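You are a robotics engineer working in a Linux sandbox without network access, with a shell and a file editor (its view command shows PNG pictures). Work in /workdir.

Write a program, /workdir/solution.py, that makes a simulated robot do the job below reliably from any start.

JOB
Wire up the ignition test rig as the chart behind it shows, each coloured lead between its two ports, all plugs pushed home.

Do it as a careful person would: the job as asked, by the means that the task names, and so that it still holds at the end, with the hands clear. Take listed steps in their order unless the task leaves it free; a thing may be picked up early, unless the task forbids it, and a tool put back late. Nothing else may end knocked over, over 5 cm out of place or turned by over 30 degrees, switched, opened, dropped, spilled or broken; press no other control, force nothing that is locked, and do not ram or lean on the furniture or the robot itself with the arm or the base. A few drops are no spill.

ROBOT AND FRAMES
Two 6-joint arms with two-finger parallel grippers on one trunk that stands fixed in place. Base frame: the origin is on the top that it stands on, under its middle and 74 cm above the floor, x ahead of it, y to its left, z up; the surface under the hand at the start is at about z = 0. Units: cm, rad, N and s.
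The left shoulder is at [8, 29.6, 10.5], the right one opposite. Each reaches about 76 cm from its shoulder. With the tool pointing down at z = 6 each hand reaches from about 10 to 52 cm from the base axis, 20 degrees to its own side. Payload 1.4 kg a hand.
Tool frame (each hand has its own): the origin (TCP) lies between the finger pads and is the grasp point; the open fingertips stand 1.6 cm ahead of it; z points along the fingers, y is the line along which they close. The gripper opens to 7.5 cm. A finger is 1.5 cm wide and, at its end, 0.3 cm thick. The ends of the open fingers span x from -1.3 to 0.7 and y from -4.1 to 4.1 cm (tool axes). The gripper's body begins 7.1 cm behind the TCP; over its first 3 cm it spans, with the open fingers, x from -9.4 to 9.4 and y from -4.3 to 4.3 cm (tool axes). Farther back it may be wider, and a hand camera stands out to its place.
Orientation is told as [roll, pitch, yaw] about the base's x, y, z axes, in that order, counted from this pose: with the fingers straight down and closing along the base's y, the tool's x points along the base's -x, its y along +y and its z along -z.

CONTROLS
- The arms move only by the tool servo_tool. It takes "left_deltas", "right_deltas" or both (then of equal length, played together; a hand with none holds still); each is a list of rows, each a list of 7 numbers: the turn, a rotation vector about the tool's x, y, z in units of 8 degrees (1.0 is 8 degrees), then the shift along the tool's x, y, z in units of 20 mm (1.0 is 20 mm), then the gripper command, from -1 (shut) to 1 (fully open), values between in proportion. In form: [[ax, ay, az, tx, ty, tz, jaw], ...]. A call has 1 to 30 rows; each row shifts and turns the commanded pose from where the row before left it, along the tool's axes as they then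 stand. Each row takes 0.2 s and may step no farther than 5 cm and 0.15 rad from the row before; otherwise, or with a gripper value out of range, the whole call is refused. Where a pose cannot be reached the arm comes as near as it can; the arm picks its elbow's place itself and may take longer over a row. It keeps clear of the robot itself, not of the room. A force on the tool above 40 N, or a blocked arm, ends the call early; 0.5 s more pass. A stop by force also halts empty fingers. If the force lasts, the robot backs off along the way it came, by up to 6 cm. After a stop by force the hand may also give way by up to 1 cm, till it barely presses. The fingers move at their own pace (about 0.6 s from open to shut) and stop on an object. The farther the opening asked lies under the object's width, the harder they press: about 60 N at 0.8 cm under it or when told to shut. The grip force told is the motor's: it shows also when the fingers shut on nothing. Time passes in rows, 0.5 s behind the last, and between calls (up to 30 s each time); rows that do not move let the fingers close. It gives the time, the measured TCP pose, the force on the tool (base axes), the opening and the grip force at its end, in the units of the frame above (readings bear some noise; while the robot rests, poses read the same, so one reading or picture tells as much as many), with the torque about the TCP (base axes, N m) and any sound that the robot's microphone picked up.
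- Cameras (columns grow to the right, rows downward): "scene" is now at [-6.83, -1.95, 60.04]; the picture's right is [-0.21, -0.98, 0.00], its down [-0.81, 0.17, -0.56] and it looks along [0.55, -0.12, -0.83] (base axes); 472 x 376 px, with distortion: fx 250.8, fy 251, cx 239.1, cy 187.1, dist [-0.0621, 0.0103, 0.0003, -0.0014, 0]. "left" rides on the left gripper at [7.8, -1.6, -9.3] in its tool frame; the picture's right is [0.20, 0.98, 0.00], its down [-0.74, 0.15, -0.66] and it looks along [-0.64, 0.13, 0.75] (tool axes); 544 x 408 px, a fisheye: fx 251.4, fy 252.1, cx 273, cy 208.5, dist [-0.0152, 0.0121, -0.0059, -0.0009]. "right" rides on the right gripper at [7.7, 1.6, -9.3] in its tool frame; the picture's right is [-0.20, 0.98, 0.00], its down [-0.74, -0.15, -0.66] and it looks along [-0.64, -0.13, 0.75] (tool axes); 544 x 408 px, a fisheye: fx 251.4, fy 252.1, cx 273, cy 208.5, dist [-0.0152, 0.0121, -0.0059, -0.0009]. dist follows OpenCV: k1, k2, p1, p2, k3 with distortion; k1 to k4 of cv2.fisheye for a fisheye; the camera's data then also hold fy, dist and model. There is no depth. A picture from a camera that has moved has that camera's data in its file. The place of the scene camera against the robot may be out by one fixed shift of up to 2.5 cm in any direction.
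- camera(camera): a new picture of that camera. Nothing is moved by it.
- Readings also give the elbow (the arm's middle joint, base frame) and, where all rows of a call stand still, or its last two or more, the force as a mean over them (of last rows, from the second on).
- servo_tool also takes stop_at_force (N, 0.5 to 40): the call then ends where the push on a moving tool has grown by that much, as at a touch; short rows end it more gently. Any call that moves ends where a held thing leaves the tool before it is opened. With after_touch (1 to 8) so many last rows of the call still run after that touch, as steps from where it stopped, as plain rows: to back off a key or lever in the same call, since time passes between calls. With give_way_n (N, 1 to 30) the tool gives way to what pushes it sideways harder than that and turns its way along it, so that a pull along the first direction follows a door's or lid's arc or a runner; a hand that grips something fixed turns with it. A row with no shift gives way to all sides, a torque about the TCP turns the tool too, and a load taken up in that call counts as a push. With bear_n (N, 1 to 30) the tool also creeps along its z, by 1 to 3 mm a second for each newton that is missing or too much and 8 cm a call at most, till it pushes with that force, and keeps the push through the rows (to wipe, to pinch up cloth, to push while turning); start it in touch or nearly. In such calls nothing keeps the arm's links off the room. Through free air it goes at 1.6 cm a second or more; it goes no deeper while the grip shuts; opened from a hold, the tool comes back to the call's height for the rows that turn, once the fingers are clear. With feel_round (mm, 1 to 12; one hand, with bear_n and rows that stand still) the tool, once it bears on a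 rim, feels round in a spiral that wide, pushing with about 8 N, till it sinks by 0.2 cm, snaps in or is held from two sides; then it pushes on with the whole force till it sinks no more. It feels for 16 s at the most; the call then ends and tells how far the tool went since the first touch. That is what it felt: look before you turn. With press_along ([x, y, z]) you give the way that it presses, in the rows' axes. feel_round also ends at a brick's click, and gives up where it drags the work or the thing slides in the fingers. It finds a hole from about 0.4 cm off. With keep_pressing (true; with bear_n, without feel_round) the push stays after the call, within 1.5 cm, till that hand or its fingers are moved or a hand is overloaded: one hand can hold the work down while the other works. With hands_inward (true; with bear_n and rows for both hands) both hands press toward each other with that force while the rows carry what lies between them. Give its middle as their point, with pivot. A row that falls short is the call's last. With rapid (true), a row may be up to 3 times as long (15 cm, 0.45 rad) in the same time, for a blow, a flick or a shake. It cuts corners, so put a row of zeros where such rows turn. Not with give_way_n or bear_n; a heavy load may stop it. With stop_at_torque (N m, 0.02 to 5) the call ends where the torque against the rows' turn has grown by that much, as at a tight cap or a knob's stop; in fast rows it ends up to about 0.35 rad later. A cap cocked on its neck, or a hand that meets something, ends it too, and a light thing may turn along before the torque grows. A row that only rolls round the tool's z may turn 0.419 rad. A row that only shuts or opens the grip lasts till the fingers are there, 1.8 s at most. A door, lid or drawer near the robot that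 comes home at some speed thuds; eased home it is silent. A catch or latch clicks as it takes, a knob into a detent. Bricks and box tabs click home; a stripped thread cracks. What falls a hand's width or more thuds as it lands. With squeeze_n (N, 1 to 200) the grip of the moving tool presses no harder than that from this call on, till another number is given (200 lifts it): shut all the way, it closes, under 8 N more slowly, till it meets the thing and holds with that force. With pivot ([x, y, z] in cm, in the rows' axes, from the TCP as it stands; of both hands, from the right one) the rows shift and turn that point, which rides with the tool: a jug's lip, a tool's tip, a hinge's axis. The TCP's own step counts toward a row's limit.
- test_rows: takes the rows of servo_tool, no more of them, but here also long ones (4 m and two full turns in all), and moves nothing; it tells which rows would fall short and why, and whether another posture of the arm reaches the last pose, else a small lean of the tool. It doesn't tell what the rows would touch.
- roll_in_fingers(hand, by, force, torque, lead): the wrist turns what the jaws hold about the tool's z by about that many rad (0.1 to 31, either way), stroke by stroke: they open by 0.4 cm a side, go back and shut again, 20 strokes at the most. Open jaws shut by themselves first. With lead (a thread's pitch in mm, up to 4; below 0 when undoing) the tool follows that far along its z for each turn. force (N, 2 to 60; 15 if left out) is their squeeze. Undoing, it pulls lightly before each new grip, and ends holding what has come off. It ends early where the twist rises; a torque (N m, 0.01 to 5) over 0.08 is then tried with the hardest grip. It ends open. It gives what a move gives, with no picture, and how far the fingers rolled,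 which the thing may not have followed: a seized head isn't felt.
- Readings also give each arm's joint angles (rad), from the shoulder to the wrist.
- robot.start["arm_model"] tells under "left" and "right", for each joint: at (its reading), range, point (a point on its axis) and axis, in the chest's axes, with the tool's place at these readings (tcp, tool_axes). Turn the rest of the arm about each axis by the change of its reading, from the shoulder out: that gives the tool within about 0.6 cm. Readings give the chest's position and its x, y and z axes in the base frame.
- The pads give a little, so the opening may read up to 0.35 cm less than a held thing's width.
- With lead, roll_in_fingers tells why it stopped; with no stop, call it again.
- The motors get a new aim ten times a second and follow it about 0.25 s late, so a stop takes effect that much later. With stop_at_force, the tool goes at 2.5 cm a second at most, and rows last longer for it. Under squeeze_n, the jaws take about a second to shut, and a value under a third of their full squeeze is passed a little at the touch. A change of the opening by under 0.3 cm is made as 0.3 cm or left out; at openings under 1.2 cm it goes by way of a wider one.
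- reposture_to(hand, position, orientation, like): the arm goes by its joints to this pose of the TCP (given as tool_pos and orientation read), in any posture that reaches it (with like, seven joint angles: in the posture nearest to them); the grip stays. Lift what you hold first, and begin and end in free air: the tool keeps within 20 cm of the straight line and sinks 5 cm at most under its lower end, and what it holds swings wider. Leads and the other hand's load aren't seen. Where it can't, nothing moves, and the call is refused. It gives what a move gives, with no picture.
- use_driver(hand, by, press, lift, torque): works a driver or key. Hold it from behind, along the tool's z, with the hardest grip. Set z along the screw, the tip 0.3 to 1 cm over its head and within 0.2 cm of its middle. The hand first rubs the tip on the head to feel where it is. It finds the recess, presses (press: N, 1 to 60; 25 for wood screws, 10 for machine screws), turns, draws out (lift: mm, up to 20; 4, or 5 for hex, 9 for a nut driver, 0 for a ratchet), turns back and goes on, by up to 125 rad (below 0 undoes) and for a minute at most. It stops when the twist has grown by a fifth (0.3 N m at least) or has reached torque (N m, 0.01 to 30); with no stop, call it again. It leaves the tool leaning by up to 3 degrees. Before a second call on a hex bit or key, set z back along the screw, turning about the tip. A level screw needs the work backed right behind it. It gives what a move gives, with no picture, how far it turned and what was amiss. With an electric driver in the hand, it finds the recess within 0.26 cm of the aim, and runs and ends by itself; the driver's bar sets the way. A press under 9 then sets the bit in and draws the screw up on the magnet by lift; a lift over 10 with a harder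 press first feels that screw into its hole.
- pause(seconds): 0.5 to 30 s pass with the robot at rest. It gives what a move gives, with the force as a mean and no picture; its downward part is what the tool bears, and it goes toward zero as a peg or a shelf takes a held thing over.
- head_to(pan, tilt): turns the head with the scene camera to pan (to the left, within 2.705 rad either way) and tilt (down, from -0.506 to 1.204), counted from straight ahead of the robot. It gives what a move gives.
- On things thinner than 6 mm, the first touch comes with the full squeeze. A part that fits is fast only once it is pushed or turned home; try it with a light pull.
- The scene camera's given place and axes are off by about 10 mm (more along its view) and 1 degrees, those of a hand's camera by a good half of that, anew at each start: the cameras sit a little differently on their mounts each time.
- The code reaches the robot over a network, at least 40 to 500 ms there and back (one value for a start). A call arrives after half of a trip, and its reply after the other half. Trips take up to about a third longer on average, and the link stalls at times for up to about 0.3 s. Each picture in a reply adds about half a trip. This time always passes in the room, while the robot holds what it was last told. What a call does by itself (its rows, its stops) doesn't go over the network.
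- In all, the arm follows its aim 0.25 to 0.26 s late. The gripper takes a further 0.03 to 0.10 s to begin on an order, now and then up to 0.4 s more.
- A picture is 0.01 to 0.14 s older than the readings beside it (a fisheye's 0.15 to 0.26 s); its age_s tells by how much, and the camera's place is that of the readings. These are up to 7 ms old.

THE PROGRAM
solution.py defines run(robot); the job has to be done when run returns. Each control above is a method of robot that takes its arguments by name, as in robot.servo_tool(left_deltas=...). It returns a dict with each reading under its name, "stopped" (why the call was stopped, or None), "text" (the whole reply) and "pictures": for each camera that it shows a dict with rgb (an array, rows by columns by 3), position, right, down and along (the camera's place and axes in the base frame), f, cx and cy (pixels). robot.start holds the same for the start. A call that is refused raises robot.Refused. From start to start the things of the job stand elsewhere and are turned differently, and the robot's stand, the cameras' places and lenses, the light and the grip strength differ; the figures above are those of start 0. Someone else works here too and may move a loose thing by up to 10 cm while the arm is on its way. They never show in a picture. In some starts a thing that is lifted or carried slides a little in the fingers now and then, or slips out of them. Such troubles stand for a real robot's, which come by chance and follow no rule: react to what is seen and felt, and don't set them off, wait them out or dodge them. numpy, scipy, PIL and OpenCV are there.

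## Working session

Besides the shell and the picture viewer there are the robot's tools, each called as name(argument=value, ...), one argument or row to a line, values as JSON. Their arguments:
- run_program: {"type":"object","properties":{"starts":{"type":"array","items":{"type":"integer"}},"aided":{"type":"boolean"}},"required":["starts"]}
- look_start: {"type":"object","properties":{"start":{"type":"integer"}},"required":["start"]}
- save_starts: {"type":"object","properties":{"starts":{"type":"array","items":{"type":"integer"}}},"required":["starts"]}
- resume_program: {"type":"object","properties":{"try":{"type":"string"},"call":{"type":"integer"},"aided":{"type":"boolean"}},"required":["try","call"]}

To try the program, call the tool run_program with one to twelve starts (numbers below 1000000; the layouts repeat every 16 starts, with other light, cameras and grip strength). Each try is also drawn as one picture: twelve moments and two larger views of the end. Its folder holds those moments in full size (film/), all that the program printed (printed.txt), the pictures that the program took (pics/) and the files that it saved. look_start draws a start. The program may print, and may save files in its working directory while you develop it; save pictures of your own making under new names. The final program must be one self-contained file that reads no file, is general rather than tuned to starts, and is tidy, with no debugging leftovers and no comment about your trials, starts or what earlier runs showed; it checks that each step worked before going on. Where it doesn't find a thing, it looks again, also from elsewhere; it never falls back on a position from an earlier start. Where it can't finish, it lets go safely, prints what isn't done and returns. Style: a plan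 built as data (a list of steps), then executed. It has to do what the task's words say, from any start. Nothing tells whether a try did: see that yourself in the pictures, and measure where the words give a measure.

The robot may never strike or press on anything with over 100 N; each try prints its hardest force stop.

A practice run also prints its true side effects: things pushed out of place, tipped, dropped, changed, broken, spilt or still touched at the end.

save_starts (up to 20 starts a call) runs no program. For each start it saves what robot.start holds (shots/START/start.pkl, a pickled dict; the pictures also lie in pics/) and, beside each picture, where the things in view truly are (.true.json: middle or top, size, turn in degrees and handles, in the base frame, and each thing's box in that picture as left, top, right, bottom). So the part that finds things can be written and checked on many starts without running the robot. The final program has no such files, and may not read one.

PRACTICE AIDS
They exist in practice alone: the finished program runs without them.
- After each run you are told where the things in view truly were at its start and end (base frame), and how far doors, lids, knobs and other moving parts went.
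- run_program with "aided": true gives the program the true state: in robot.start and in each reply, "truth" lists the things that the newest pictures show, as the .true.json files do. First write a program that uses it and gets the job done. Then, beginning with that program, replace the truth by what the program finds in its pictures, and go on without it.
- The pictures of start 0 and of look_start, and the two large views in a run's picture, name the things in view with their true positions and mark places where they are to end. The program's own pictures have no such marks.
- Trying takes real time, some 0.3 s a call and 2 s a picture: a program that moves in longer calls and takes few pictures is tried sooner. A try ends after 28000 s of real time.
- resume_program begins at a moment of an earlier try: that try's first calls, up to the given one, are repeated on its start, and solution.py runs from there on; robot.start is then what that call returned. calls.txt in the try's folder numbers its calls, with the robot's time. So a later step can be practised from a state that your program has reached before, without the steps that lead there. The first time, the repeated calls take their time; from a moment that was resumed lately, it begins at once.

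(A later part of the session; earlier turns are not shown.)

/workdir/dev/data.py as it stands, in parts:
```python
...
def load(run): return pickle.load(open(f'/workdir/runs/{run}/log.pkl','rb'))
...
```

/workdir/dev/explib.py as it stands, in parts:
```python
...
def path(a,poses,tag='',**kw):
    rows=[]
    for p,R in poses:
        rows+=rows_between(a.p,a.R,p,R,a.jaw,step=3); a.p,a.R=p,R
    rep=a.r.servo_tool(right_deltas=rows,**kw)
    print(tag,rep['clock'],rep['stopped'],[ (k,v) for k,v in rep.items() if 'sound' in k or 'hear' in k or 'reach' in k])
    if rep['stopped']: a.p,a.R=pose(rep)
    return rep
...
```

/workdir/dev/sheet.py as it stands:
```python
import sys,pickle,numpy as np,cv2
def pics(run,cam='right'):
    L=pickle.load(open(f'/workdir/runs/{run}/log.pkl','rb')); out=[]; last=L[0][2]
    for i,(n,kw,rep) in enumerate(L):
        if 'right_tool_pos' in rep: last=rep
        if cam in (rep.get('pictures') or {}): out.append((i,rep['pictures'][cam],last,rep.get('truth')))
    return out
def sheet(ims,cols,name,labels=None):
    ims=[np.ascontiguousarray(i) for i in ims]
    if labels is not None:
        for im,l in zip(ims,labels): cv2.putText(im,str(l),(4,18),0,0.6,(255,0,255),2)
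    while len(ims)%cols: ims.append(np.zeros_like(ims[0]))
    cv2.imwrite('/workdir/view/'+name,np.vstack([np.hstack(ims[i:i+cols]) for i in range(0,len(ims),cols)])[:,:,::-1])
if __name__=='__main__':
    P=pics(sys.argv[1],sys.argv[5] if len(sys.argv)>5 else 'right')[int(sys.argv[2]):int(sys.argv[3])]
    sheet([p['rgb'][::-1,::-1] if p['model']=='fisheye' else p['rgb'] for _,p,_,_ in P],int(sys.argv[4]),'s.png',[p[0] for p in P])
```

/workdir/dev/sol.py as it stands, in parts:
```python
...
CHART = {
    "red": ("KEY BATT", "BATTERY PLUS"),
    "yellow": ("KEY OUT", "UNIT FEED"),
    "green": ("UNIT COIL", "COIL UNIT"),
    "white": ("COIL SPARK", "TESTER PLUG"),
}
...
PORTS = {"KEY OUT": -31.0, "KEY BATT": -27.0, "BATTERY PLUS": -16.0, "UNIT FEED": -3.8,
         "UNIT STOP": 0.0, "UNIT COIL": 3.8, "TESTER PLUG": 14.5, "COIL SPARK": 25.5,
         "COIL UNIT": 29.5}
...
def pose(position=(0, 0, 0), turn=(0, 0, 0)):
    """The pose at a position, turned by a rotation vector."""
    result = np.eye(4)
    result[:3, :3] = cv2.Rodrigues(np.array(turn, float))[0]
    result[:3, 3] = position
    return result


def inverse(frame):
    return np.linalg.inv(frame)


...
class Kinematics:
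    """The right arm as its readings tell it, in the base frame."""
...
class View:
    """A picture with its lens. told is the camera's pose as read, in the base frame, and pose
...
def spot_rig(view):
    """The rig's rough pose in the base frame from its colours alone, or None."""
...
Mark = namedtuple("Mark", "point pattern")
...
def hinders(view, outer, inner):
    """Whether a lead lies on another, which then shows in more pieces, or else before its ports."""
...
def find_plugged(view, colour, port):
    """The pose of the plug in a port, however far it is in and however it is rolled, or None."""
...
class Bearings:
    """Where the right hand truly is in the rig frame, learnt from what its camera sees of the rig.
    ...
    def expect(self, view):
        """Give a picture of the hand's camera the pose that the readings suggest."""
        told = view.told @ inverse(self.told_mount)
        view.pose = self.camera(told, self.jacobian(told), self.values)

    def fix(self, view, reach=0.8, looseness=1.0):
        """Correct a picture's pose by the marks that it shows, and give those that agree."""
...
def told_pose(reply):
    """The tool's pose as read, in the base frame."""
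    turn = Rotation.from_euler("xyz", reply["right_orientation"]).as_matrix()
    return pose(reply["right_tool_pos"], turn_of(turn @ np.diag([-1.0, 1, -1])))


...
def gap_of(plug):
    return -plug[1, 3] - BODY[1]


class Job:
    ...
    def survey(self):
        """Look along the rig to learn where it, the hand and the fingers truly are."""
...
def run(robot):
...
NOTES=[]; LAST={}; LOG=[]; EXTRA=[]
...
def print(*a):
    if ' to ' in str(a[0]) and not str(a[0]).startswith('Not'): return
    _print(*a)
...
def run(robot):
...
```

```bash
cd /workdir; cat dev/y1.py; ls runs/033_start2004/pics | grep png | tr '\n' ' '; echo; awk '{printf "%s:%s:%s ", $1, $2, substr($4,1,4)} END {print ""}' runs/033_start2004/calls.txt | fold -w 4000 | cut -c1-4000 | sed -n 2,4p; cat runs/033_start2004/pics/$(ls runs/033_start2004/pics | grep json | tail -1)
```

```text
import sys,numpy as np,cv2
from PIL import Image
from sheet import sheet
run=sys.argv[1]; ids=[int(x) for x in sys.argv[2].split(',')]
ims=[np.array(Image.open(f'/workdir/runs/{run}/pics/{i:03d}_right.png').convert('RGB'))[::-1,::-1].copy() for i in ids]
sheet(ims,min(3,len(ims)),'s.png',ids)
000_left.png 000_right.png 000_scene.png 003_right.png 007_right.png 011_right.png 014_right.png 018_right.png 021_right.png 025_right.png 028_right.png 032_right.png 036_right.png 039_right.png 043_right.png 048_right.png 062_right.png 071_right.png 077_right.png 090_right.png 101_right.png 104_right.png 108_right.png 113_right.png 127_right.png 130_right.png 137_right.png 149_right.png 161_right.png 164_right.png 167_right.png 171_right.png 174_right.png 177_right.png 181_right.png 184_right.png 187_right.png 191_right.png 195_right.png 207_right.png 212_right.png 218_right.png 227_right.png 242_right.png 246_right.png 249_right.png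 252_right.png 256_right.png 268_right.png 274_right.png 281_right.png 290_right.png 300_right.png 303_right.png 306_right.png 309_right.png 314_right.png 325_right.png 328_right.png 331_right.png 337_right.png 348_right.png 351_right.png 354_right.png 359_right.png 369_right.png 373_right.png 379_right.png 385_right.png 397_right.png 400_right.png 403_right.png 406_right.png 409_right.png 413_right.png 416_right.png 419_right.png 422_right.png 425_right.png 429_right.png 431_right.png 441_right.png 444_right.png 462_right.png 465_right.png 468_right.png 472_right.png 474_right.png 478_right.png 481_right.png 484_right.png 488_right.png 491_right.png 494_right.png 497_right.png 500_right.png 503_right.png 506_right.png 509_right.png 513_right.png 516_right.png 520_right.png 523_right.png 526_right.png 529_right.png 532_right.png 535_right.png 538_right.png 541_right.png 544_right.png 548_right.png 551_right.png 555_right.png 557_right.png 591_right.png 601_right.png 604_right.png 607_right.png 610_right.png 614_right.png 617_right.png 620_right.png 623_right.png 626_right.png 629_right.png 632_right.png 635_right.png 638_right.png 641_right.png 644_right.png 647_right.png 651_right.png 654_right.png 657_right.png 660_right.png 663_right.png 667_right.png 678_right.png 681_right.png 686_right.png 695_right.png 698_right.png 701_right.png 704_right.png 707_right.png 711_right.png 721_right.png 730_right.png 733_right.png 737_right.png 747_right.png 751_right.png 753_right.png 763_right.png 775_right.png 778_right.png 781_right.png 784_right.png 789_right.png 801_right.png 804_right.png 807_right.png 816_right.png 826_right.png 832_right.png 835_right.png 849_right.png 852_right.png 855_right.png 858_right.png 861_right.png 864_right.png 867_right.png 870_right.png 873_right.png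 
421.8:test 281:424.9:serv 282:425.2:test 283:428.6:serv 284:428.8:came 285:430.7:serv 286:432.1:serv 287:432.3:came 288:433.9:serv 289:434.2:came 290:435.8:serv 291:437.2:serv 292:438.5:serv 293:442.9:serv 294:447.5:serv 295:447.7:came 296:452.6:serv 297:457.0:serv 298:461.4:serv 299:463.3:serv 300:465.3:serv 301:466.8:serv 302:468.4:serv 303:468.6:test 304:471.0:serv 305:471.2:came 306:471.7:test 307:474.1:serv 308:474.3:came 309:474.8:test 310:476.7:serv 311:476.9:came 312:479.1:serv 313:479.4:test 314:482.6:serv 315:482.8:came 316:484.8:serv 317:486.2:serv 318:488.5:serv 319:489.9:serv 320:491.8:serv 321:492.1:test 322:493.6:serv 323:493.9:test 324:498.0:serv 325:498.3:came 326:500.2:serv 327:501.6:serv 328:502.9:serv 329:503.1:came 330:504.8:serv 331:506.1:serv 332:507.5:serv 333:508.8:serv 334:509.1:came 335:510.7:serv 336:512.1:serv 337:513.4:serv 338:517.8:serv 339:522.4:serv 340:522.6:came 341:527.5:serv 342:531.9:serv 343:536.3:serv 344:540.6:serv 345:542.8:serv 346:545.2:serv 347:546.7:serv 348:548.2:serv 349:548.5:test 350:550.8:serv 351:551.1:came 352:551.6:test 353:553.5:serv 354:553.8:came 355:554.3:test 356:556.9:serv 357:557.1:came 358:557.8:test 359:560.5:serv 360:560.7:came 361:561.3:test 362:564.1:serv 363:564.3:came 364:564.9:test 365:568.2:serv 366:568.5:came 367:568.9:test 368:571.5:serv 369:571.7:came 370:572.2:test 371:574.8:serv 372:575.0:came 373:575.6:test 374:578.3:serv 375:578.6:came 376:579.2:test 377:581.9:serv 378:582.2:came 379:584.7:serv 380:585.0:test 381:587.9:serv 382:588.2:came 383:589.9:serv 384:590.2:came 385:592.6:serv 386:595.1:serv 387:596.5:serv 388:598.4:serv 389:598.7:test 390:600.2:serv 391:600.5:test 392:603.3:serv 393:603.5:came 394:604.3:test 395:607.6:serv 396:607.9:came 397:609.6:serv 398:611.0:serv 399:612.3:serv 400:613.7:serv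 401:615.0:serv 402:616.4:serv 403:618.0:serv 404:620.1:serv 405:622.0:serv 406:624.0:serv 407:625.3:serv 408:627.2:serv 409:628.8:serv 410:630.3:serv 411:630.6:test 412:632.7:serv 413:633.0:came 414:633.4:test 415:636.0:serv 416:636.2:came 417:636.8:test 418:639.3:serv 419:639.6:came 420:642.1:serv 421:642.4:test 422:645.0:serv 423:645.2:came 424:647.1:serv 425:647.3:came 426:648.9:serv 427:649.2:test 428:651.7:serv 429:652.0:came 430:652.4:test 431:654.9:serv 432:655.2:came 433:655.8:test 434:658.3:serv 435:658.5:came 436:659.2:test 437:661.9:serv 438:662.1:came 439:662.8:test 440:665.5:serv 441:665.8:came 442:666.3:test 443:669.8:serv 444:670.1:came 445:670.8:test 446:674.2:serv 447:674.4:came 448:675.1:test 449:677.6:serv 450:677.9:came 451:678.4:test 452:680.7:serv 453:681.0:came 454:681.6:test 455:684.1:serv 456:684.4:came 457:684.9:test 458:687.3:serv 459:687.5:came 460:690.0:serv 461:690.4:test 462:694.9:serv 463:695.1:came 464:696.9:serv 465:697.2:came 466:698.8:serv 467:699.0:test 468:701.3:serv 469:701.6:came 470:702.0:test 471:704.6:serv 472:704.8:came 473:705.5:test 474:708.0:serv 475:708.2:came 476:708.9:test 477:711.6:serv 478:711.9:came 479:712.5:test 480:715.2:serv 481:715.4:came 482:716.0:test 483:719.5:serv 484:719.8:came 485:720.6:test 486:723.9:serv 487:724.1:came 488:724.8:test 489:727.3:serv 490:727.6:came 491:728.1:test 492:730.4:serv 493:730.6:came 494:731.3:test 495:733.8:serv 496:734.1:came 497:734.6:test 498:737.0:serv 499:737.2:came 500:739.7:serv 501:740.0:test 502:744.6:serv 503:744.8:came 504:746.6:serv 505:746.9:came 506:749.1:serv 507:750.4:serv 508:751.8:serv 509:752.9:serv 510:755.8:serv 511:757.1:serv 512:759.1:serv 513:759.4:test 514:760.9:serv 515:761.3:test 516:763.3:serv 517:763.7:test 518:764.0:test 519:764.4:test 520:766.2:serv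 521:766.5:test 522:768.2:serv 523:768.6:test 524:770.3:serv 525:770.6:test 526:772.1:serv 527:772.5:test 528:774.0:serv 529:774.4:test 530:775.9:serv 531:776.2:test 532:777.7:serv 533:778.0:test 534:779.3:serv 535:779.6:test 536:786.3:serv 537:787.3:serv 538:787.5:came 539:789.1:serv 540:790.6:serv 541:792.9:serv 542:794.3:serv 543:796.6:serv 544:798.2:serv 545:799.7:serv 546:800.0:test
 547:802.3:serv 548:802.6:came 549:803.1:test 550:805.2:serv 551:805.5:came 552:806.0:test 553:808.3:serv 554:808.5:came 555:809.1:test 556:811.9:serv 557:812.1:came 558:812.7:test 559:817.2:serv 560:817.4:came 561:817.9:test 562:820.3:serv 563:820.5:came 564:821.0:test 565:823.0:serv 566:823.2:came 567:824.1:test 568:826.7:serv 569:826.9:came 570:827.6:test 571:830.4:serv 572:830.6:came 573:831.6:test 574:834.4:serv 575:834.6:came 576:835.5:test 577:839.1:serv 578:839.3:came 579:840.1:test 580:843.5:serv 581:843.7:came 582:844.5:test 583:847.0:serv 584:847.3:came 585:848.0:test 586:850.5:serv 587:850.8:came 588:851.2:test 589:853.6:serv 590:853.8:came 591:854.6:test 592:857.2:serv 593:857.4:came 594:858.1:test 595:860.8:serv 596:861.0:came 597:862.1:test 598:864.8:serv 599:865.0:came 600:865.9:test 601:869.4:serv 602:869.7:came 603:870.4:test 604:873.7:serv 605:873.9:came 606:874.8:test 607:877.3:serv 608:877.6:came 609:880.3:serv 610:880.6:test 611:883.1:serv 612:883.4:came 613:885.5:serv 614:886.8:serv 615:888.1:serv 616:890.7:serv 617:892.0:serv 618:894.2:serv 619:894.4:test 620:896.0:serv 621:896.3:test 622:901.2:serv 623:901.4:came 624:902.2:test 625:904.3:serv 626:904.6:came 627:906.5:serv 628:906.9:test 629:909.4:serv 630:909.6:came 631:911.2:serv 632:913.6:serv 633:914.9:serv 634:916.9:serv 635:918.4:serv 636:920.0:serv 637:920.2:test 638:922.5:serv 639:922.8:came 640:923.2:test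 641:925.5:serv 642:925.8:came 643:926.5:test 644:929.0:serv 645:929.3:came 646:930.1:test 647:932.8:serv 648:933.0:came 649:933.8:test 650:936.5:serv 651:936.8:came 652:939.2:serv 653:939.7:test 654:943.2:serv 655:943.5:came 656:945.3:serv 657:946.7:serv 658:947.8:serv 659:950.5:serv 660:951.9:serv 661:953.6:serv 662:954.0:test 663:959.6:serv 664:959.8:came 665:961.4:serv 666:963.3:serv 667:964.6:serv 668:966.6:serv 669:968.1:serv 670:969.7:serv 671:969.9:test 672:971.9:serv 673:972.1:came 674:972.6:test 675:974.9:serv 676:975.1:came 677:977.6:serv 678:977.9:test 679:980.6:serv 680:980.9:came 681:982.7:serv 682:984.1:serv 683:986.9:serv 684:988.2:serv 685:990.2:serv 686:990.4:test 687:992.0:serv 688:992.3:test 689:995.2:serv 690:995.5:came 691:997.4:serv 692:998.7:serv 693:1000.1:serv 694:1000.3:came 695:1001.9:serv 696:1002.2:came 697:1003.8:serv 698:1005.2:serv 699:1006.5:serv 700:1007.9:serv 701:1009.2:serv 702:1010.5:serv 703:1014.9:serv 704:1019.5:serv 705:1019.7:came 706:1024.4:serv 707:1028.8:serv 708:1033.1:serv 709:1037.5:serv 710:1041.9:serv 711:1044.2:serv 712:1046.6:serv 713:1048.2:serv 714:1049.7:serv 715:1050.0:test 716:1052.3:serv 717:1052.5:came 718:1053.0:test 719:1056.2:serv 720:1056.4:came 721:1056.9:test 722:1058.8:serv 723:1059.0:came 724:1059.8:test 725:1062.4:serv 726:1062.6:came 727:1065.1:serv 728:1065.4:test 729:1069.3:serv 730:1069.6:came 731:1071.6:serv 732:1073.0:serv 733:1075.3:serv 734:1076.7:serv 735:1078.2:serv 736:1079.5:serv 737:1081.4:serv 738:1081.7:test 739:1083.2:serv 740:1083.6:test 741:1089.7:serv 742:1090.0:came 743:1091.9:serv 744:1093.2:serv 745:1093.5:came 746:1095.1:serv 747:1096.5:serv 748:1096.7:came 749:1098.3:serv 750:1099.7:serv 751:1101.0:serv 752:1102.4:serv 753:1103.7:serv 754:1105.1:serv 755:1109.5:serv 756:1113.9:serv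 757:1114.1:came 758:1118.8:serv 759:1123.3:serv 760:1127.7:serv 761:1132.0:serv 762:1136.4:serv 763:1140.8:serv 764:1145.2:serv 765:1147.8:serv 766:1148.0:came 767:1150.1:serv 768:1151.7:serv 769:1153.2:serv 770:1153.5:test 771:1155.8:serv 772:1156.0:came 773:1156.7:test 774:1159.4:serv 775:1159.7:came 776:1161.4:serv 777:1162.8:serv 778:1164.1:serv 779:1166.1:serv 780:1170.7:serv 781:1175.1:serv 782:1176.8:serv 783:1178.8:serv 784:1180.3:serv 785:1181.8:serv 786:1182.1:test 787:1184.8:serv 788:1185.1:came 789:1185.7:test 790:1190.4:serv 791:1190.6:came 792:1191.2:test 793:1193.3:serv 794:1193.5:came 795:1194.1:test 796:1196.4:serv 797:1196.7:came 798:1197.2:test 799:1200.0:serv 800:1200.2:came 801:1200.7:test 802:1205.3:serv 803:1205.5:came 804:1206.0:test 805:1208.4:serv 8
06:1208.6:came 807:1209.2:test 808:1211.7:serv 809:1211.9:came 810:1212.5:test 811:1215.6:serv 812:1215.8:came 813:1218.2:serv 814:1220.0:serv 815:1220.2:test 816:1222.2:serv 
{"position": [26.9, -22.3, 18.59], "right": [-0.5208, 0.8529, 0.0383], "down": [0.5637, 0.3098, 0.7656], "along": [0.6411, 0.4202, -0.6421], "f": 251.4, "cx": 273.0, "cy": 208.5, "fy": 252.1, "dist": [-0.0152, 0.0121, -0.0059, -0.0009], "model": "fisheye", "age_s": 0.232}
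```

```bash
cd /workdir; python - <<'E'
import glob,os
calls=[l.split() for l in open('runs/033_start2004/calls.txt')]
cams=[(c[0],c[1]) for c in calls if c[3].startswith('camera')]
ids=sorted(int(os.path.basename(p)[:3]) for p in glob.glob('runs/033_start2004/pics/*_right.png'))[1:]
print(len(cams),len(ids))
print(' '.join(f"{i}=c{c[0]}" for i,c in zip(ids,cams) if 280<int(c[0])))
E
cd dev; python y1.py 033_start2004 551,555,557,591,601,604
```

```text
172 172
325=c284 328=c287 331=c289 337=c295 348=c305 351=c308 354=c311 359=c315 369=c325 373=c329 379=c334 385=c340 397=c351 400=c354 403=c357 406=c360 409=c363 413=c366 416=c369 419=c372 422=c375 425=c378 429=c382 431=c384 441=c393 444=c396 462=c413 465=c416 468=c419 472=c423 474=c425 478=c429 481=c432 484=c435 488=c438 491=c441 494=c444 497=c447 500=c450 503=c453 506=c456 509=c459 513=c463 516=c465 520=c469 523=c472 526=c475 529=c478 532=c481 535=c484 538=c487 541=c490 544=c493 548=c496 551=c499 555=c503 557=c505 591=c538 601=c548 604=c551 607=c554 610=c557 614=c560 617=c563 620=c566 623=c569 626=c572 629=c575 632=c578 635=c581 638=c584 641=c587 644=c590 647=c593 651=c596 654=c599 657=c602 660=c605 663=c608 667=c612 678=c623 681=c626 686=c630 695=c639 698=c642 701=c645 704=c648 707=c651 711=c655 721=c664 730=c673 733=c676 737=c680 747=c690 751=c694 753=c696 763=c705 775=c717 778=c720 781=c723 784=c726 789=c730 801=c742 804=c745 807=c748 816=c757 826=c766 832=c772 835=c775 849=c788 852=c791 855=c794 858=c797 861=c800 864=c803 867=c806 870=c809 873=c812
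```

View /workdir/view/s.png

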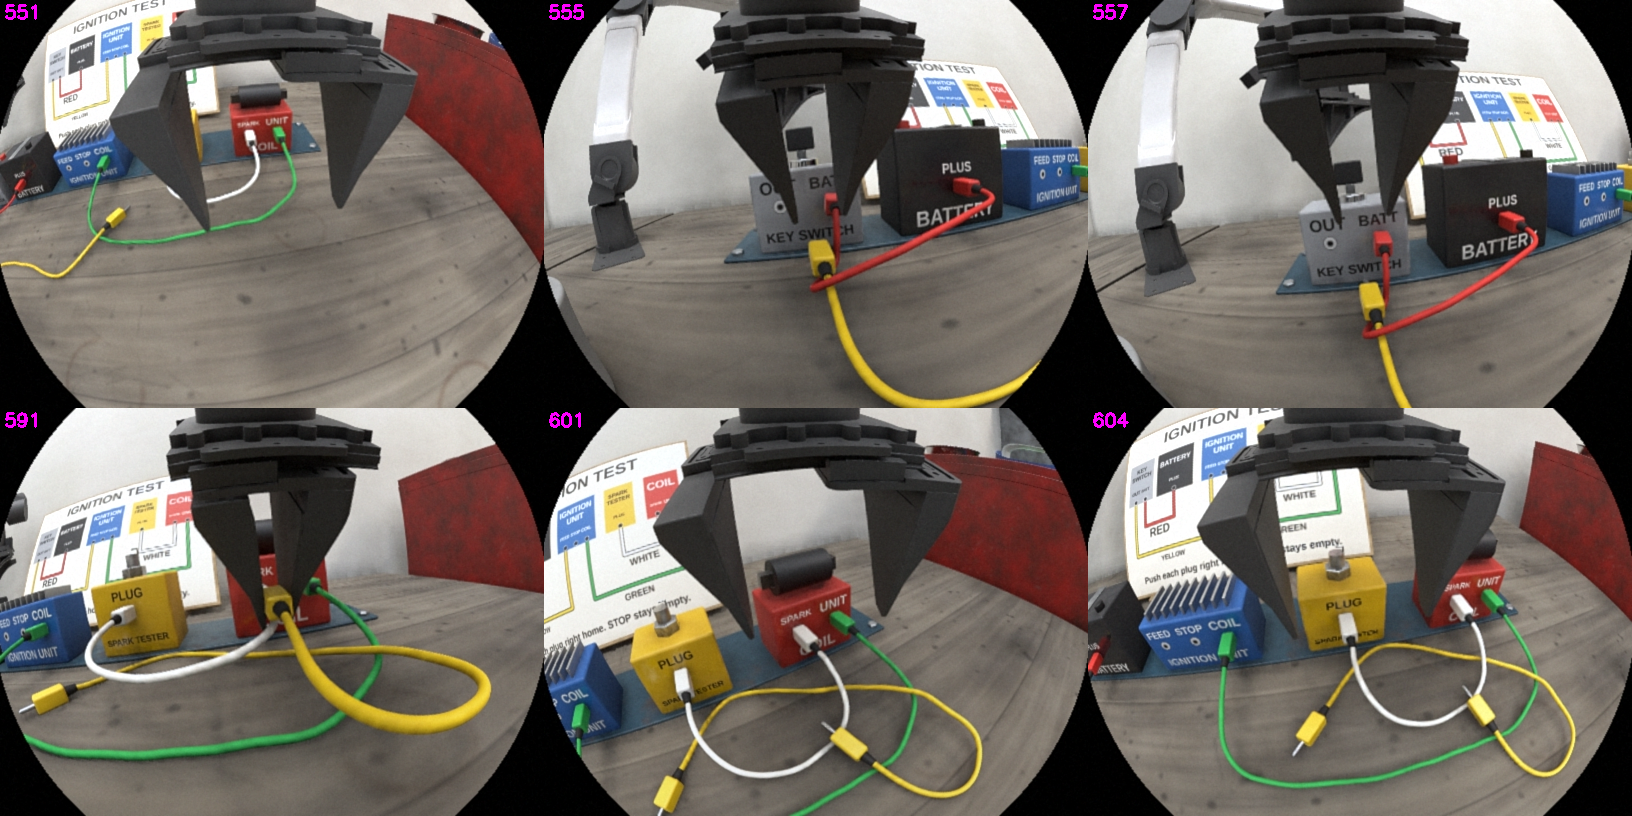

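```bash
cd /workdir/dev; python y1.py 033_start2004 400,422,425,429,431,441,444,462,472
```

```text
(no output)
```

View /workdir/view/s.png

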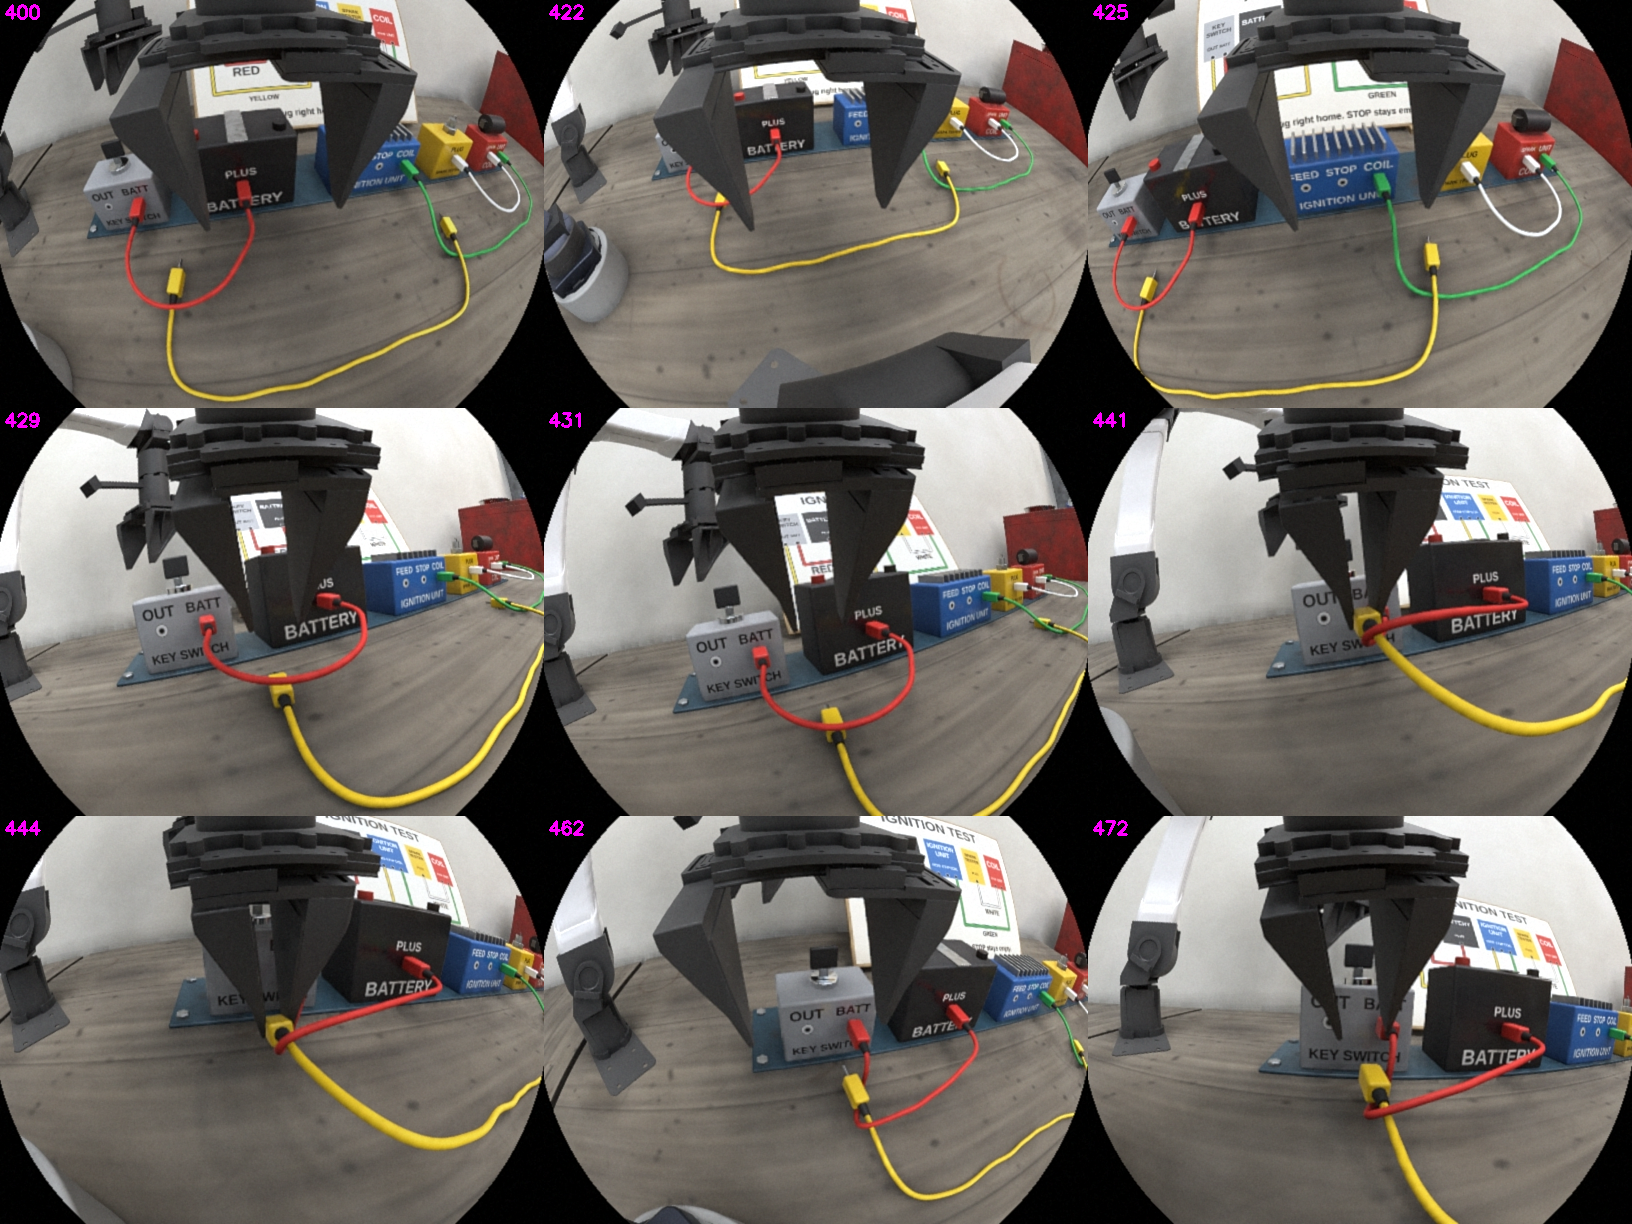

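```bash
cd /workdir; ls -t dev | head -40 | tr '\n' ' '; echo; ls src; cat dev/mk.sh; cat dev/sm.py; ls shots | tr '\n' ' '; ls runs | tr '\n' ' ' | cut -c1-6000
```

```text
sol.py y23.py y24.py y22.py x6.py y21.py y20.py y19.py y18.py y17.py y16.py y15.py y14.py y12.py y13.py sol_old.py y11.py y10.py y9.py y6.py y8.py y7.py y5.py y4.py y3.py y2.py y1.py cg3.py mkres.py cg2.py sm.py al.py x5.py z2.py z1.py w3.py w2.py w1.py cr2.py x1.py 
a_head.py
b_view.py
c_plug.py
d_bear.py
e_hand.py
f_job.py
#!/bin/bash
# mk.sh [dev|final] [extra file]
cd /workdir/src; cat [a-z]_*.py ../dev/debug.py $2 > /workdir/dev/sol.py
if [ "$1" = dev ]; then cp /workdir/dev/sol.py /workdir/solution.py; fi
if [ "$1" = final ]; then cat [a-z]_*.py | grep -v '#D$' > /workdir/solution.py; fi
import sys,re,glob
for d in sorted(sum([glob.glob(f'/workdir/runs/{a}') for a in sys.argv[1:]],[]),key=lambda d:(d.split('/')[-1][:3],int(d.split('start')[1]))):
    out=[]; pre=[]; cur=None; last=None
    for l in open(d+'/notes.txt'):
        w=l.split()
        if len(w)<2: continue
        if w[1]=='INSPECT':
            key=w[2][0]+':'+w[4]
            if key!=cur: out.append('\n   '+key if w[-1]=='None' or cur is None or 1 else key); cur=key
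            if w[-1]!='None': out.append('gap='+w[-1])
        elif w[1]=='PICK': out.append('@%s pick(%s)'%(w[0],re.sub(r'\.\d+|[\[\]]','',' '.join(w[3:])).replace(' grip 40 0 0','').replace('  ',' ')))
        elif w[1]=='TROUBLE': out.append('!%s:%s'%(w[0],' '.join(w[2:])))
        elif w[1]=='STOP': out.append('STOP'+' '.join(w[2:])[20:110])
        elif w[1]=='LAY': out.append('lay(%s,%s)'%(w[2],w[3]))
        elif w[1]=='CARRY' and w[2]!='0': out.append('roll'+w[2])
        elif w[1]=='REGRIP': out.append('regrip'+w[2]+'/'+w[3])
        elif w[1]=='ORDER' and w[2] in ('green','yellow'): pre.append(w[2]+'-first')
        elif w[1]=='BLOCKED': out.append('blocked')
        elif w[1] in('FLANKED','DRAG'): out.append(w[1].lower())
        elif w[1]=='probe': out.append('p')
        elif w[1]=='push':
            if w[3]=='True' and last!='True': out.append('snap'+w[2])
            last=w[3]
    lines=' '.join(out).split('\n')
    clean=[re.fullmatch(r'\s*\w:\w+ (@\d+ pick\([-\d ]+\) p snap(\d+) )?gap=(-?0.[01]\d)\s*',x) for x in lines[1:]]
    print(d.split('/')[-1],*pre,'clean:',' '.join('%s/%s'%(m[2],m[3]) for m in clean if m and m[2]))
    for x,m in zip(lines[1:],clean):
        if not m: print(x[:600])
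0 1 10 11 12 13 14 15 2 3 4 5 6 7 8 9 002_start0 003_start0 004_start0 005_start0 006_start0 007_start0 008_start0 009_start0 010_start0 010_start1 010_start2 010_start3 010_start4 010_start5 010_start6 010_start7 011_start10 011_start11 011_start12 011_start13 011_start14 011_start15 011_start8 011_start9 012_start0 013_start0 013_start8 014_start0 015_start0 015_start5 015_start8 015_start9 016_start5 017_start1 017_start2 017_start3 017_start5 017_start8 017_start9 018_start1 018_start2 018_start3 018_start4 018_start5 018_start6 018_start7 018_start8 019_start0 019_start10 019_start11 019_start12 019_start13 019_start14 019_start15 019_start2 019_start9 020_start0 020_start1 020_start10 020_start12 020_start13 020_start15 020_start2 020_start4 020_start5 020_start6 020_start8 020_start9 021_start9 022_start12 022_start13 022_start18 022_start19 022_start23 022_start25 022_start27 022_start30 022_start9 023_start30 024_start30 025_start16 025_start17 025_start20 025_start21 025_start22 025_start24 025_start26 025_start28 025_start29 025_start30 025_start31 025_start46 026_start1008 026_start1009 026_start1010 026_start1011 026_start1012 026_start1013 026_start1014 026_start1015 026_start1017 026_start1021 026_start1022 026_start1023 027_start1013 027_start37 027_start40 027_start42 027_start43 027_start44 027_start53 027_start69 028_start101 028_start117 028_start133 028_start48 028_start49 028_start52 028_start56 028_start58 028_start61 028_start62 028_start63 028_start85 029_start85 030_start85 031_start85 032_start149 032_start165 032_start181 032_start50 032_start51 032_start54 032_start55 032_start57 032_start59 032_start60 032_start68 032_start71 033_start2000 033_start2001 033_start2002 033_start2003 033_start2004 033_start2005 033_start2006 033_start2007 033_start2008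 033_start2009 033_start2010 033_start2011 
```

```bash
cd /workdir/dev; cat debug.py; cat t3.py; cat y2.py; cat y24.py; grep -n '#D$' ../src/*.py | cut -c1-220; python sm.py '018_start4' '020_start4' '025_start20' '028_start52' '032_start68'; cat ../runs/026_start1012/printed.txt
```

```text
# ---- dev only
import pickle as _pk, traceback as _tb, time as _time
NOTES=[]; LAST={}; LOG=[]; EXTRA=[]
def _f(x):
    if isinstance(x,(float,np.floating)): return '%.2f'%x
    if isinstance(x,(np.ndarray,list)) and len(x) and isinstance(x[0],(float,np.floating)): return '['+' '.join('%.2f'%v for v in x)+']'
    return str(x)
def note(*a): NOTES.append('%4d '%(len(LOG)-1)+' '.join(_f(x) for x in a))
def note_plug(colour,plug,job):
    rig=job.bearings.rig(); tr=[t for t in LOG[-1][2].get('truth') or [] if t['name']==colour+' plug']
    s=''
    if tr:
        c=place(plug,0.2*AHEAD); t=min(tr,key=lambda t:np.linalg.norm(place(inverse(rig),t['centre'])-c))
        s=['truth',place(inverse(rig),t['centre']),t['yaw'],t['tilt']]
    EXTRA.append((len(LOG)-1,colour,plug,job.held))
    note('   plug',plug[:3,3],np.degrees(turn_of(plug)),*s)
class _Log:
    def __init__(s,robot):
        s.r=robot; LOG.append(('start',{},robot.start)); s.start=robot.start; s.Refused=robot.Refused
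    def __getattr__(s,name):
        def f(**kw):
            rep=getattr(s.r,name)(**kw); LOG.append((name,kw,rep))
            if 'right_tool_pos' in rep: LAST.update(rep)
            return rep
        return f
_print=print
def print(*a):
    if ' to ' in str(a[0]) and not str(a[0]).startswith('Not'): return
    _print(*a)
_run=run; _Job=Job.__init__; JOBS=[]
def _init(self,robot): _Job(self,robot); JOBS.append(self)
Job.__init__=_init
def run(robot):
    t=_time.time()
    try: _run(_Log(robot))
    except Exception: print(_tb.format_exc()[-900:])
    finally:
        print('calls',len(LOG),'pics',sum(n=='camera' for n,_,_ in LOG),'clock',LAST.get('clock'),'real %.0f'%(_time.time()-t),'troubles',sum('TROUBLE' in n for n in NOTES))
        open('notes.txt','w').write('\n'.join(NOTES)+'\n')
        b=JOBS[0].bearings
        _pk.dump((LOG,EXTRA,b and dict(values=b.values,mount=b.mount,told_mount=b.told_mount,marks=[tuple(m) for m in b.marks])),open('log.pkl','wb'))
import sys
from rp import *
ims=[];lab=[]
for a in sys.argv[1:]:
    run,ids=a.split(':'); R=Replay(run)
    for i in map(int,ids.split(',')):
        while R.L[i][0]!='camera': i+=1
        v=R.view(i); ims.append(show(v)[::-1,::-1][60:,20:-20].copy()); lab.append(run.split('start')[1]+':%d'%i)
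sheet(ims,min(3,len(ims)),'s.png',lab)
import glob,pickle,re,sys,numpy as np
from sol import *
np.set_printoptions(suppress=True,linewidth=200,precision=2)
rows=[]
for d in sorted(sum([glob.glob(f'/workdir/runs/{a}') for a in sys.argv[1:]],[])):
    try: L,X,b=pickle.load(open(d+'/log.pkl','rb'))
    except Exception: continue
    n=int(d.split('start')[1]); rig=pose((37.75,-11.75,0) if n%16==5 else (41.3,-15.3,0),(0,0,-np.pi/4))
    notes=open(d+'/notes.txt').read().split('\n'); X={i:(c,p) for i,c,p,h in X}
    def err(i):
        c,p=X[i]; tr=[t for t in L[i][2].get('truth') or [] if t['name']==c+' plug']
        if not tr: return np.full(3,np.nan)
        t=min((place(inverse(rig),t['centre']) for t in tr),key=lambda t:np.linalg.norm(t-p[:3,3]))
        return place(inverse(p),t)-(0,0.2,0)
    st=None
    for l in notes:
        w=l.split()
        if len(w)<2: continue
        if w[1]=='PICK': st=dict(run=d.split('/')[-1],i=int(w[0]),colour=w[2],ph=0)
        if st is None: continue
        if st['ph']==0:
            if w[1]=='look': st['marks']=int(w[2])
            if w[1]=='plug': st['e']=err(int(w[0])); st['at']=X[int(w[0])][1][:2,3]; st['yaw']=np.degrees(turn_of(X[int(w[0])][1])[2]); st['k']=int(w[0])
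            if w[1]=='touch': st['touch']=float(w[3]); st['f']=int(w[2])
            if w[1]=='closed': st['ph']=1
        elif w[1]=='plug': st['h']=err(int(w[0])); rows.append(st); st=None
        elif w[1]=='TROUBLE': st['h']=np.full(3,np.nan); rows.append(st); st=None
pickle.dump(rows,open('/tmp/picks.pkl','wb'))
print(len(rows))
for lo,hi in((0,2),(3,5),(6,8),(9,11),(12,30)):
    R=[r for r in rows if lo<=r['marks']<=hi]
    if not R: continue
    e=np.array([r['e'] for r in R]); h=np.array([r['h'] for r in R]); t=np.array([r['touch'] for r in R])
    print(lo,hi,len(R),'pick',np.nanmean(e,0),np.nanstd(e,0),'held',np.nanmean(h,0),np.nanstd(h,0),'touch %.2f %.2f'%(t.mean(),t.std()))
for r in rows:
    if abs(r['e'][1])>0.35 or not abs(r['h'][1])<0.3: print(r['run'],r['i'],r['colour'],r['at'],round(r['yaw']),'marks',r['marks'],'touch',r['touch'],r['f'],r['e'],r['h'])
from multiprocessing import Pool
from rp import *
import sol
O=[o for o in pickle.load(open('/tmp/o23.pkl','rb')) if o[3] and (o[2]=='KEY OUT' and not abs(o[8])<15 or o[7]<.85)]
col={p:c for c,ps in CHART.items() for p in ps}
def one(run):
    R=Replay(run); out=[]
    for o in O:
        if o[0]!=run: continue
        v=R.view(o[1]); row=[]
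        for play in([0.002, 0.4, 0.03, 0.02, 0.4],[0.002, 0.4, 0.03, 0.02, 0.6],[0.002, 0.3, 0.03, 0.02, 0.7]):
            p=match_plug(v,col[o[2]],FROM_ABOVE._replace(likeness=0),at_port(o[2],.3),play); row+=[float(sol.NOTES[-1].split()[-1]),gap_of(p),np.degrees(turn_of(p)[1])]
        out.append((run,o[1],o[2],np.round(row,2)))
    return out
with Pool(2) as P:
    for r in sum(P.map(one,sorted({o[0] for o in O}),1),[]): print(*r)
R=Replay('032_start181'); v=R.view(566); p=match_plug(v,'yellow',FROM_ABOVE._replace(likeness=0),at_port('KEY OUT',.3),[0.002, 0.4, 0.03, 0.02, 0.4])
print([(q[0],) for q in v.seen]); v2=R.view(599)
sheet([crop(v,at_port('KEY OUT',0)[:3,3],40,5,[p]),crop(v2,at_port('KEY OUT',0)[:3,3],40,5,[find_plugged(v2,'yellow',at_port('KEY OUT',.3))])],2,'s.png',[566,599])
../src/b_view.py:140:    note("rig", best, value)  #D
../src/c_plug.py:157:        note("   cand", colour, plug[:2, 3], np.degrees(turn_of(plug)[2]), likeness, tails)  #D
../src/c_plug.py:210:    note("   hinders", outer, inner, cuts, before.sum())  #D
../src/c_plug.py:272:    note("   match", colour, "level", level, "coarse", best[:3], np.degrees(best[3:]), "like", likeness)  #D
../src/c_plug.py:298:    note("   depth", (inverse(plug) @ free)[1, 3])  #D
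../src/c_plug.py:346:    note("mount", shift, contrast, change[:3], np.degrees(change[3:]))  #D
../src/e_hand.py:77:            note("STOP", [l for l in reply["text"].split("\n") if "stopped" in l or "reach" in l])  #D
../src/e_hand.py:91:        if np.any(np.abs(lag) > self.MOST_LAG): note("   LAG", lag[:3], np.degrees(lag[3:]))  #D
../src/e_hand.py:166:            e = difference(self.where(), goal); t = difference(self.command, self.told)  #D
../src/e_hand.py:167:            note("      settle", e[:3], np.degrees(e[3:]), "trim", t[:3])  #D
../src/e_hand.py:183:            note("      touch", force, left, str(LAST["stopped"])[:18])  #D
../src/e_hand.py:199:        e = difference(self.where(), goal); note("   push", force, self.snapped, e[:3], np.degrees(e[3:]), self.opening, LAST.get("right_wrist_force"))  #D
../src/e_hand.py:212:        note("   look", len(seen), self.error[:3], np.degrees(self.error[3:]))  #D
../src/f_job.py:73:                note("survey skip", spot)  #D
../src/f_job.py:80:            note("survey", spot, len(seen))  #D
../src/f_job.py:87:        note("values", bearings.values[:2], np.degrees(bearings.values[2:9]), bearings.values[9:12], np.degrees(bearings.values[12:]))  #D
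../src/f_job.py:95:        note("marks", len(bearings.marks))  #D
../src/f_job.py:106:        note("ORDER", *order)  #D
../src/f_job.py:130:                note("INSPECT", colour, port, gap)  #D
../src/f_job.py:145:                note("TROUBLE", trouble)  #D
../src/f_job.py:162:        if plug is not None: note_plug(colour, plug, self)  #D
../src/f_job.py:178:            else:  #D
../src/f_job.py:179:                note("lookout skip", x, y)  #D
../src/f_job.py:208:        note("PICK", colour, plug[:2, 3], np.degrees(turn_of(plug)[2]), "grip", angles.astype(int))  #D
../src/f_job.py:213:                note("DRAWN", drawn[1, 3])  #D
../src/f_job.py:222:            note_plug(colour, plug, self)  #D
../src/f_job.py:231:                    note("FLANKED", height)  #D
../src/f_job.py:234:            note("BLOCKED", along, opening)  #D
../src/f_job.py:248:                note("DRAG", top, pull, tilt, yaw)  #D
../src/f_job.py:276:        note("closed", self.hand.opening)  #D
../src/f_job.py:294:        note("   moved", np.linalg.norm(now - before), tilt_of(inverse(hand) @ plug) - tilt_of(self.held))  #D
../src/f_job.py:297:        note_plug(colour, hand @ self.held, self)  #D
../src/f_job.py:306:        note("   held", tilt_of(self.held), along, height)  #D
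../src/f_job.py:324:            note("CARRY", roll)  #D
../src/f_job.py:340:            note("probe", up)  #D
../src/f_job.py:350:                e = difference(hand.where(), before(PIN_LENGTH - depth)); note("      in", depth, e[:3], np.degrees(e[3:]))  #D
../src/f_job.py:365:        note("   early", early)  #D
../src/f_job.py:378:        note("REGRIP", tilt, roll)  #D
../src/f_job.py:427:                note("LAY", x, y, tilt)  #D
018_start4 clean: 14/-0.02 14/-0.00 20/-0.00 14/-0.03 20/-0.02 14/-0.00 14/0.14
   y:FEED @319 pick(6 -10 -58) !328:the plug has to be taken anew lay(-3.80,-6.00) @345 pick(-3 -5 2) p snap17 gap=-0.06 
020_start4 yellow-first clean: 14/-0.04 14/-0.01 23/-0.03 14/-0.08 14/-0.04 17/0.00
   g:UNIT @208 pick(26 -18 -11) p lay(30.50,-7.00) @269 pick(30 -6 -3) p snap14 gap=-0.10 
   y:FEED @397 pick(6 -10 -58) !408:the plug has to be taken anew lay(-3.80,-7.00) @425 pick(-3 -6 2) p snap17 gap=-0.05 
025_start20 yellow-first clean: 11/-0.05 14/-0.01 17/-0.02 14/-0.09 14/-0.05 14/-0.02 20/-0.05
   y:FEED @324 pick(6 -10 -61) !334:the plug has to be taken anew lay(-3.80,-7.00) @352 pick(-3 -6 1) p snap17 gap=-0.05 
028_start52 clean: 14/-0.02 14/-0.00 20/0.02 14/-0.12 14/-0.02 20/0.10 20/-0.06
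   y:OUT @371 pick(-23 -7 -7) p p p p snap11 gap=-0.15 
032_start68 clean: 11/0.04 11/-0.00 11/-0.11 20/-0.03 14/0.01 14/-0.14 20/-0.07
   g:COIL @147 pick(-2 -17 -1) p p p p snap23 gap=-0.04 
All leads are connected.
```

```bash
cd /workdir/dev; cat rp.py; cat > fr.py <<'E'
"""replay of final (non-logging) runs from pics"""
import glob,os,json,pickle
from rp import *
from PIL import Image
class Final:
    def __init__(s,run):
        s.d=f'/workdir/runs/{run}'; n=int(run.split('start')[1])
        s.ids=sorted(int(os.path.basename(p)[:3]) for p in glob.glob(s.d+'/pics/*_right.png'))
        cache=f'/tmp/fr_{run}.pkl'
        start=pickle.load(open(f'/workdir/shots/{n%16}/start.pkl','rb'))
        arm=Kinematics(start)
        v0=View(s.pic(0)); 
        mount=inverse(told_pose(start))@View(start['pictures']['right']).told
        rig=spot_rig(View(s.pic(0,'scene')))
        b=s.b=Bearings(arm,rig,mount)
        if os.path.exists(cache):
            b.values,b.mount,marks=pickle.load(open(cache,'rb')); b.marks=[Mark(*m) for m in marks]; return
        it=iter(s.ids[1:])
        class H:
            def travel(h,*a): return True
            def picture(h):
                v=View(s.pic(next(it))); b.expect(v); return v
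        j=Job(None); j.hand=H(); j.bearings=b; j.survey()
        pickle.dump((b.values,b.mount,[tuple(m) for m in b.marks]),open(cache,'wb'))
    def pic(s,i,cam='right'):
        p=json.load(open(f'{s.d}/pics/{i:03d}_{cam}.json')); p['rgb']=np.array(Image.open(f'{s.d}/pics/{i:03d}_{cam}.png').convert('RGB')); p.setdefault('model','x'); return p
    def view(s,i):
        v=View(s.pic(i)); s.b.expect(v); v.seen=s.b.fix(v); return v
E
./mk.sh; cat > y25.py <<'E'
from fr import *
import sol
F=Final('033_start2004')
print(F.ids[30:62])
for i in (246,249,252): 
    v=F.view(i); print(i,v.pose[:3,3],len(v.seen),hinders(v,'yellow','red'),sol.NOTES[-1])
for i in F.ids[-11:]:
    v=F.view(i); 
    for c,ps in CHART.items():
        for p in ps:
            if abs(v.pose[0,3]-PORTS[p])<6:
                q=find_plugged(v,c,p); print(i,v.pose[:3,3].round(1),c,p,q is not None and round(gap_of(q),2))
for i in (351,354,400):
    v=F.view(i)
    for p in CHART['red']:
        q=find_plugged(v,'red',p); print(i,v.pose[:3,3].round(1),p,q is not None and round(gap_of(q),2))
E
python y25.py; python y1.py 033_start2004 246,249,252,306,348,870
```

```text
import sys,pickle,importlib
import sol
from sol import *
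from sheet import sheet
np.set_printoptions(suppress=True,linewidth=200,precision=2)
class Replay:
    def __init__(s,run):
        s.L,s.X,b=pickle.load(open(f'/workdir/runs/{run}/log.pkl','rb'))
        s.B=Bearings(Kinematics(s.L[0][2]),np.eye(4),b['told_mount']); s.B.values=b['values']; s.B.mount=b['mount']; s.B.marks=[Mark(*m) for m in b['marks']]
        s.notes=open(f'/workdir/runs/{run}/notes.txt').read().split('\n')
    def view(s,i):
        v=View(s.L[i][2]['pictures']['right']); s.B.expect(v); v.seen=s.B.fix(v); return v
    def hand(s,v): return v.pose@inverse(s.B.mount)
def show(v): return (np.clip(v.rgb/2,0,1)**.8*255).astype(np.uint8)
def crop(v,point,half=45,z=4,plugs=(),im=None):
    c=np.round(v.pixels(np.array(point,float))).astype(int); im=show(v) if im is None else im
    if im.ndim==2: im=np.repeat((np.clip(im,0,1)*255).astype(np.uint8)[...,None],3,2)
    im=cv2.getRectSubPix(im,(2*half+1,2*half+1),tuple(map(float,c))); im=cv2.resize(im,None,fx=z,fy=z,interpolation=cv2.INTER_CUBIC)
    for p,col in zip(plugs,[(255,0,255),(0,255,255),(0,255,0)]):
        pts,n,w=outline(BODY,BODY_ROUNDING,place(inverse(p),[v.pose[:3,3]]),5); pts=np.vstack([pts[0][w[0]>0],[[0,2.7,0],[0,-1.3,0],[0,-2.3,0]]])
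        for q in v.pixels(place(p,pts)): cv2.circle(im,tuple(np.round((q-c+half+.5)*z-.5).astype(int)),1,col,-1)
    return im[::-1,::-1]
if __name__=='__main__':
    R=Replay(sys.argv[1]); ids=[int(x) for x in sys.argv[2].split(',')]
    ims=[]
    for i in ids:
        v=R.view(i); im=show(v).copy()
        for p,q in v.seen: cv2.circle(im,tuple(np.round(q).astype(int)),3,(255,0,255),1)
        ims.append(im[::-1,::-1])
    sheet(ims,min(3,len(ims)),'s.png',ids)
[174, 177, 181, 184, 187, 191, 195, 207, 212, 218, 227, 242, 246, 249, 252, 256, 268, 274, 281, 290, 300, 303, 306, 309, 314, 325, 328, 331, 337, 348, 351, 354]
246 [ 15.32 -16.97  17.5 ] 3 False   -1    hinders yellow red 0 0
249 [ 22.07 -21.4   17.63] 5 False   -1    hinders yellow red 0 0
252 [ 22.07 -31.44  21.14] 4 True   -1    hinders yellow red 0 116
832 [-33.2 -15.6  18.8] yellow KEY OUT 0.04
835 [-32.8 -15.6   7.2] red KEY BATT -0.02
835 [-32.8 -15.6   7.2] yellow KEY OUT -0.24
849 [-33.  -15.8  18.8] yellow KEY OUT -0.12
852 [ 17.8 -16.9  17.6] white TESTER PLUG -0.03
855 [ 12.5 -15.9  19.3] white TESTER PLUG -0.0
858 [  1.6 -16.   19.3] yellow UNIT FEED -0.02
858 [  1.6 -16.   19.3] green UNIT COIL 0.02
861 [ 15.1 -16.9  17.6] white TESTER PLUG -0.04
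864 [-29.  -15.7  18.9] red KEY BATT 0.13
864 [-29.  -15.7  18.9] yellow KEY OUT -0.09
867 [-18.1 -15.6  19. ] red BATTERY PLUS 0.01
870 [-33.3 -15.8  18.6] yellow KEY OUT -0.17
873 [ -5.8 -16.   19.1] yellow UNIT FEED -0.07
351 [-18.1 -16.   19.2] KEY BATT -0.04
351 [-18.1 -16.   19.2] BATTERY PLUS False
354 [-17.2 -19.3  20.8] KEY BATT -0.04
354 [-17.2 -19.3  20.8] BATTERY PLUS False
400 [-16.9 -19.3  20.9] KEY BATT -0.02
400 [-16.9 -19.3  20.9] BATTERY PLUS 0.02
```

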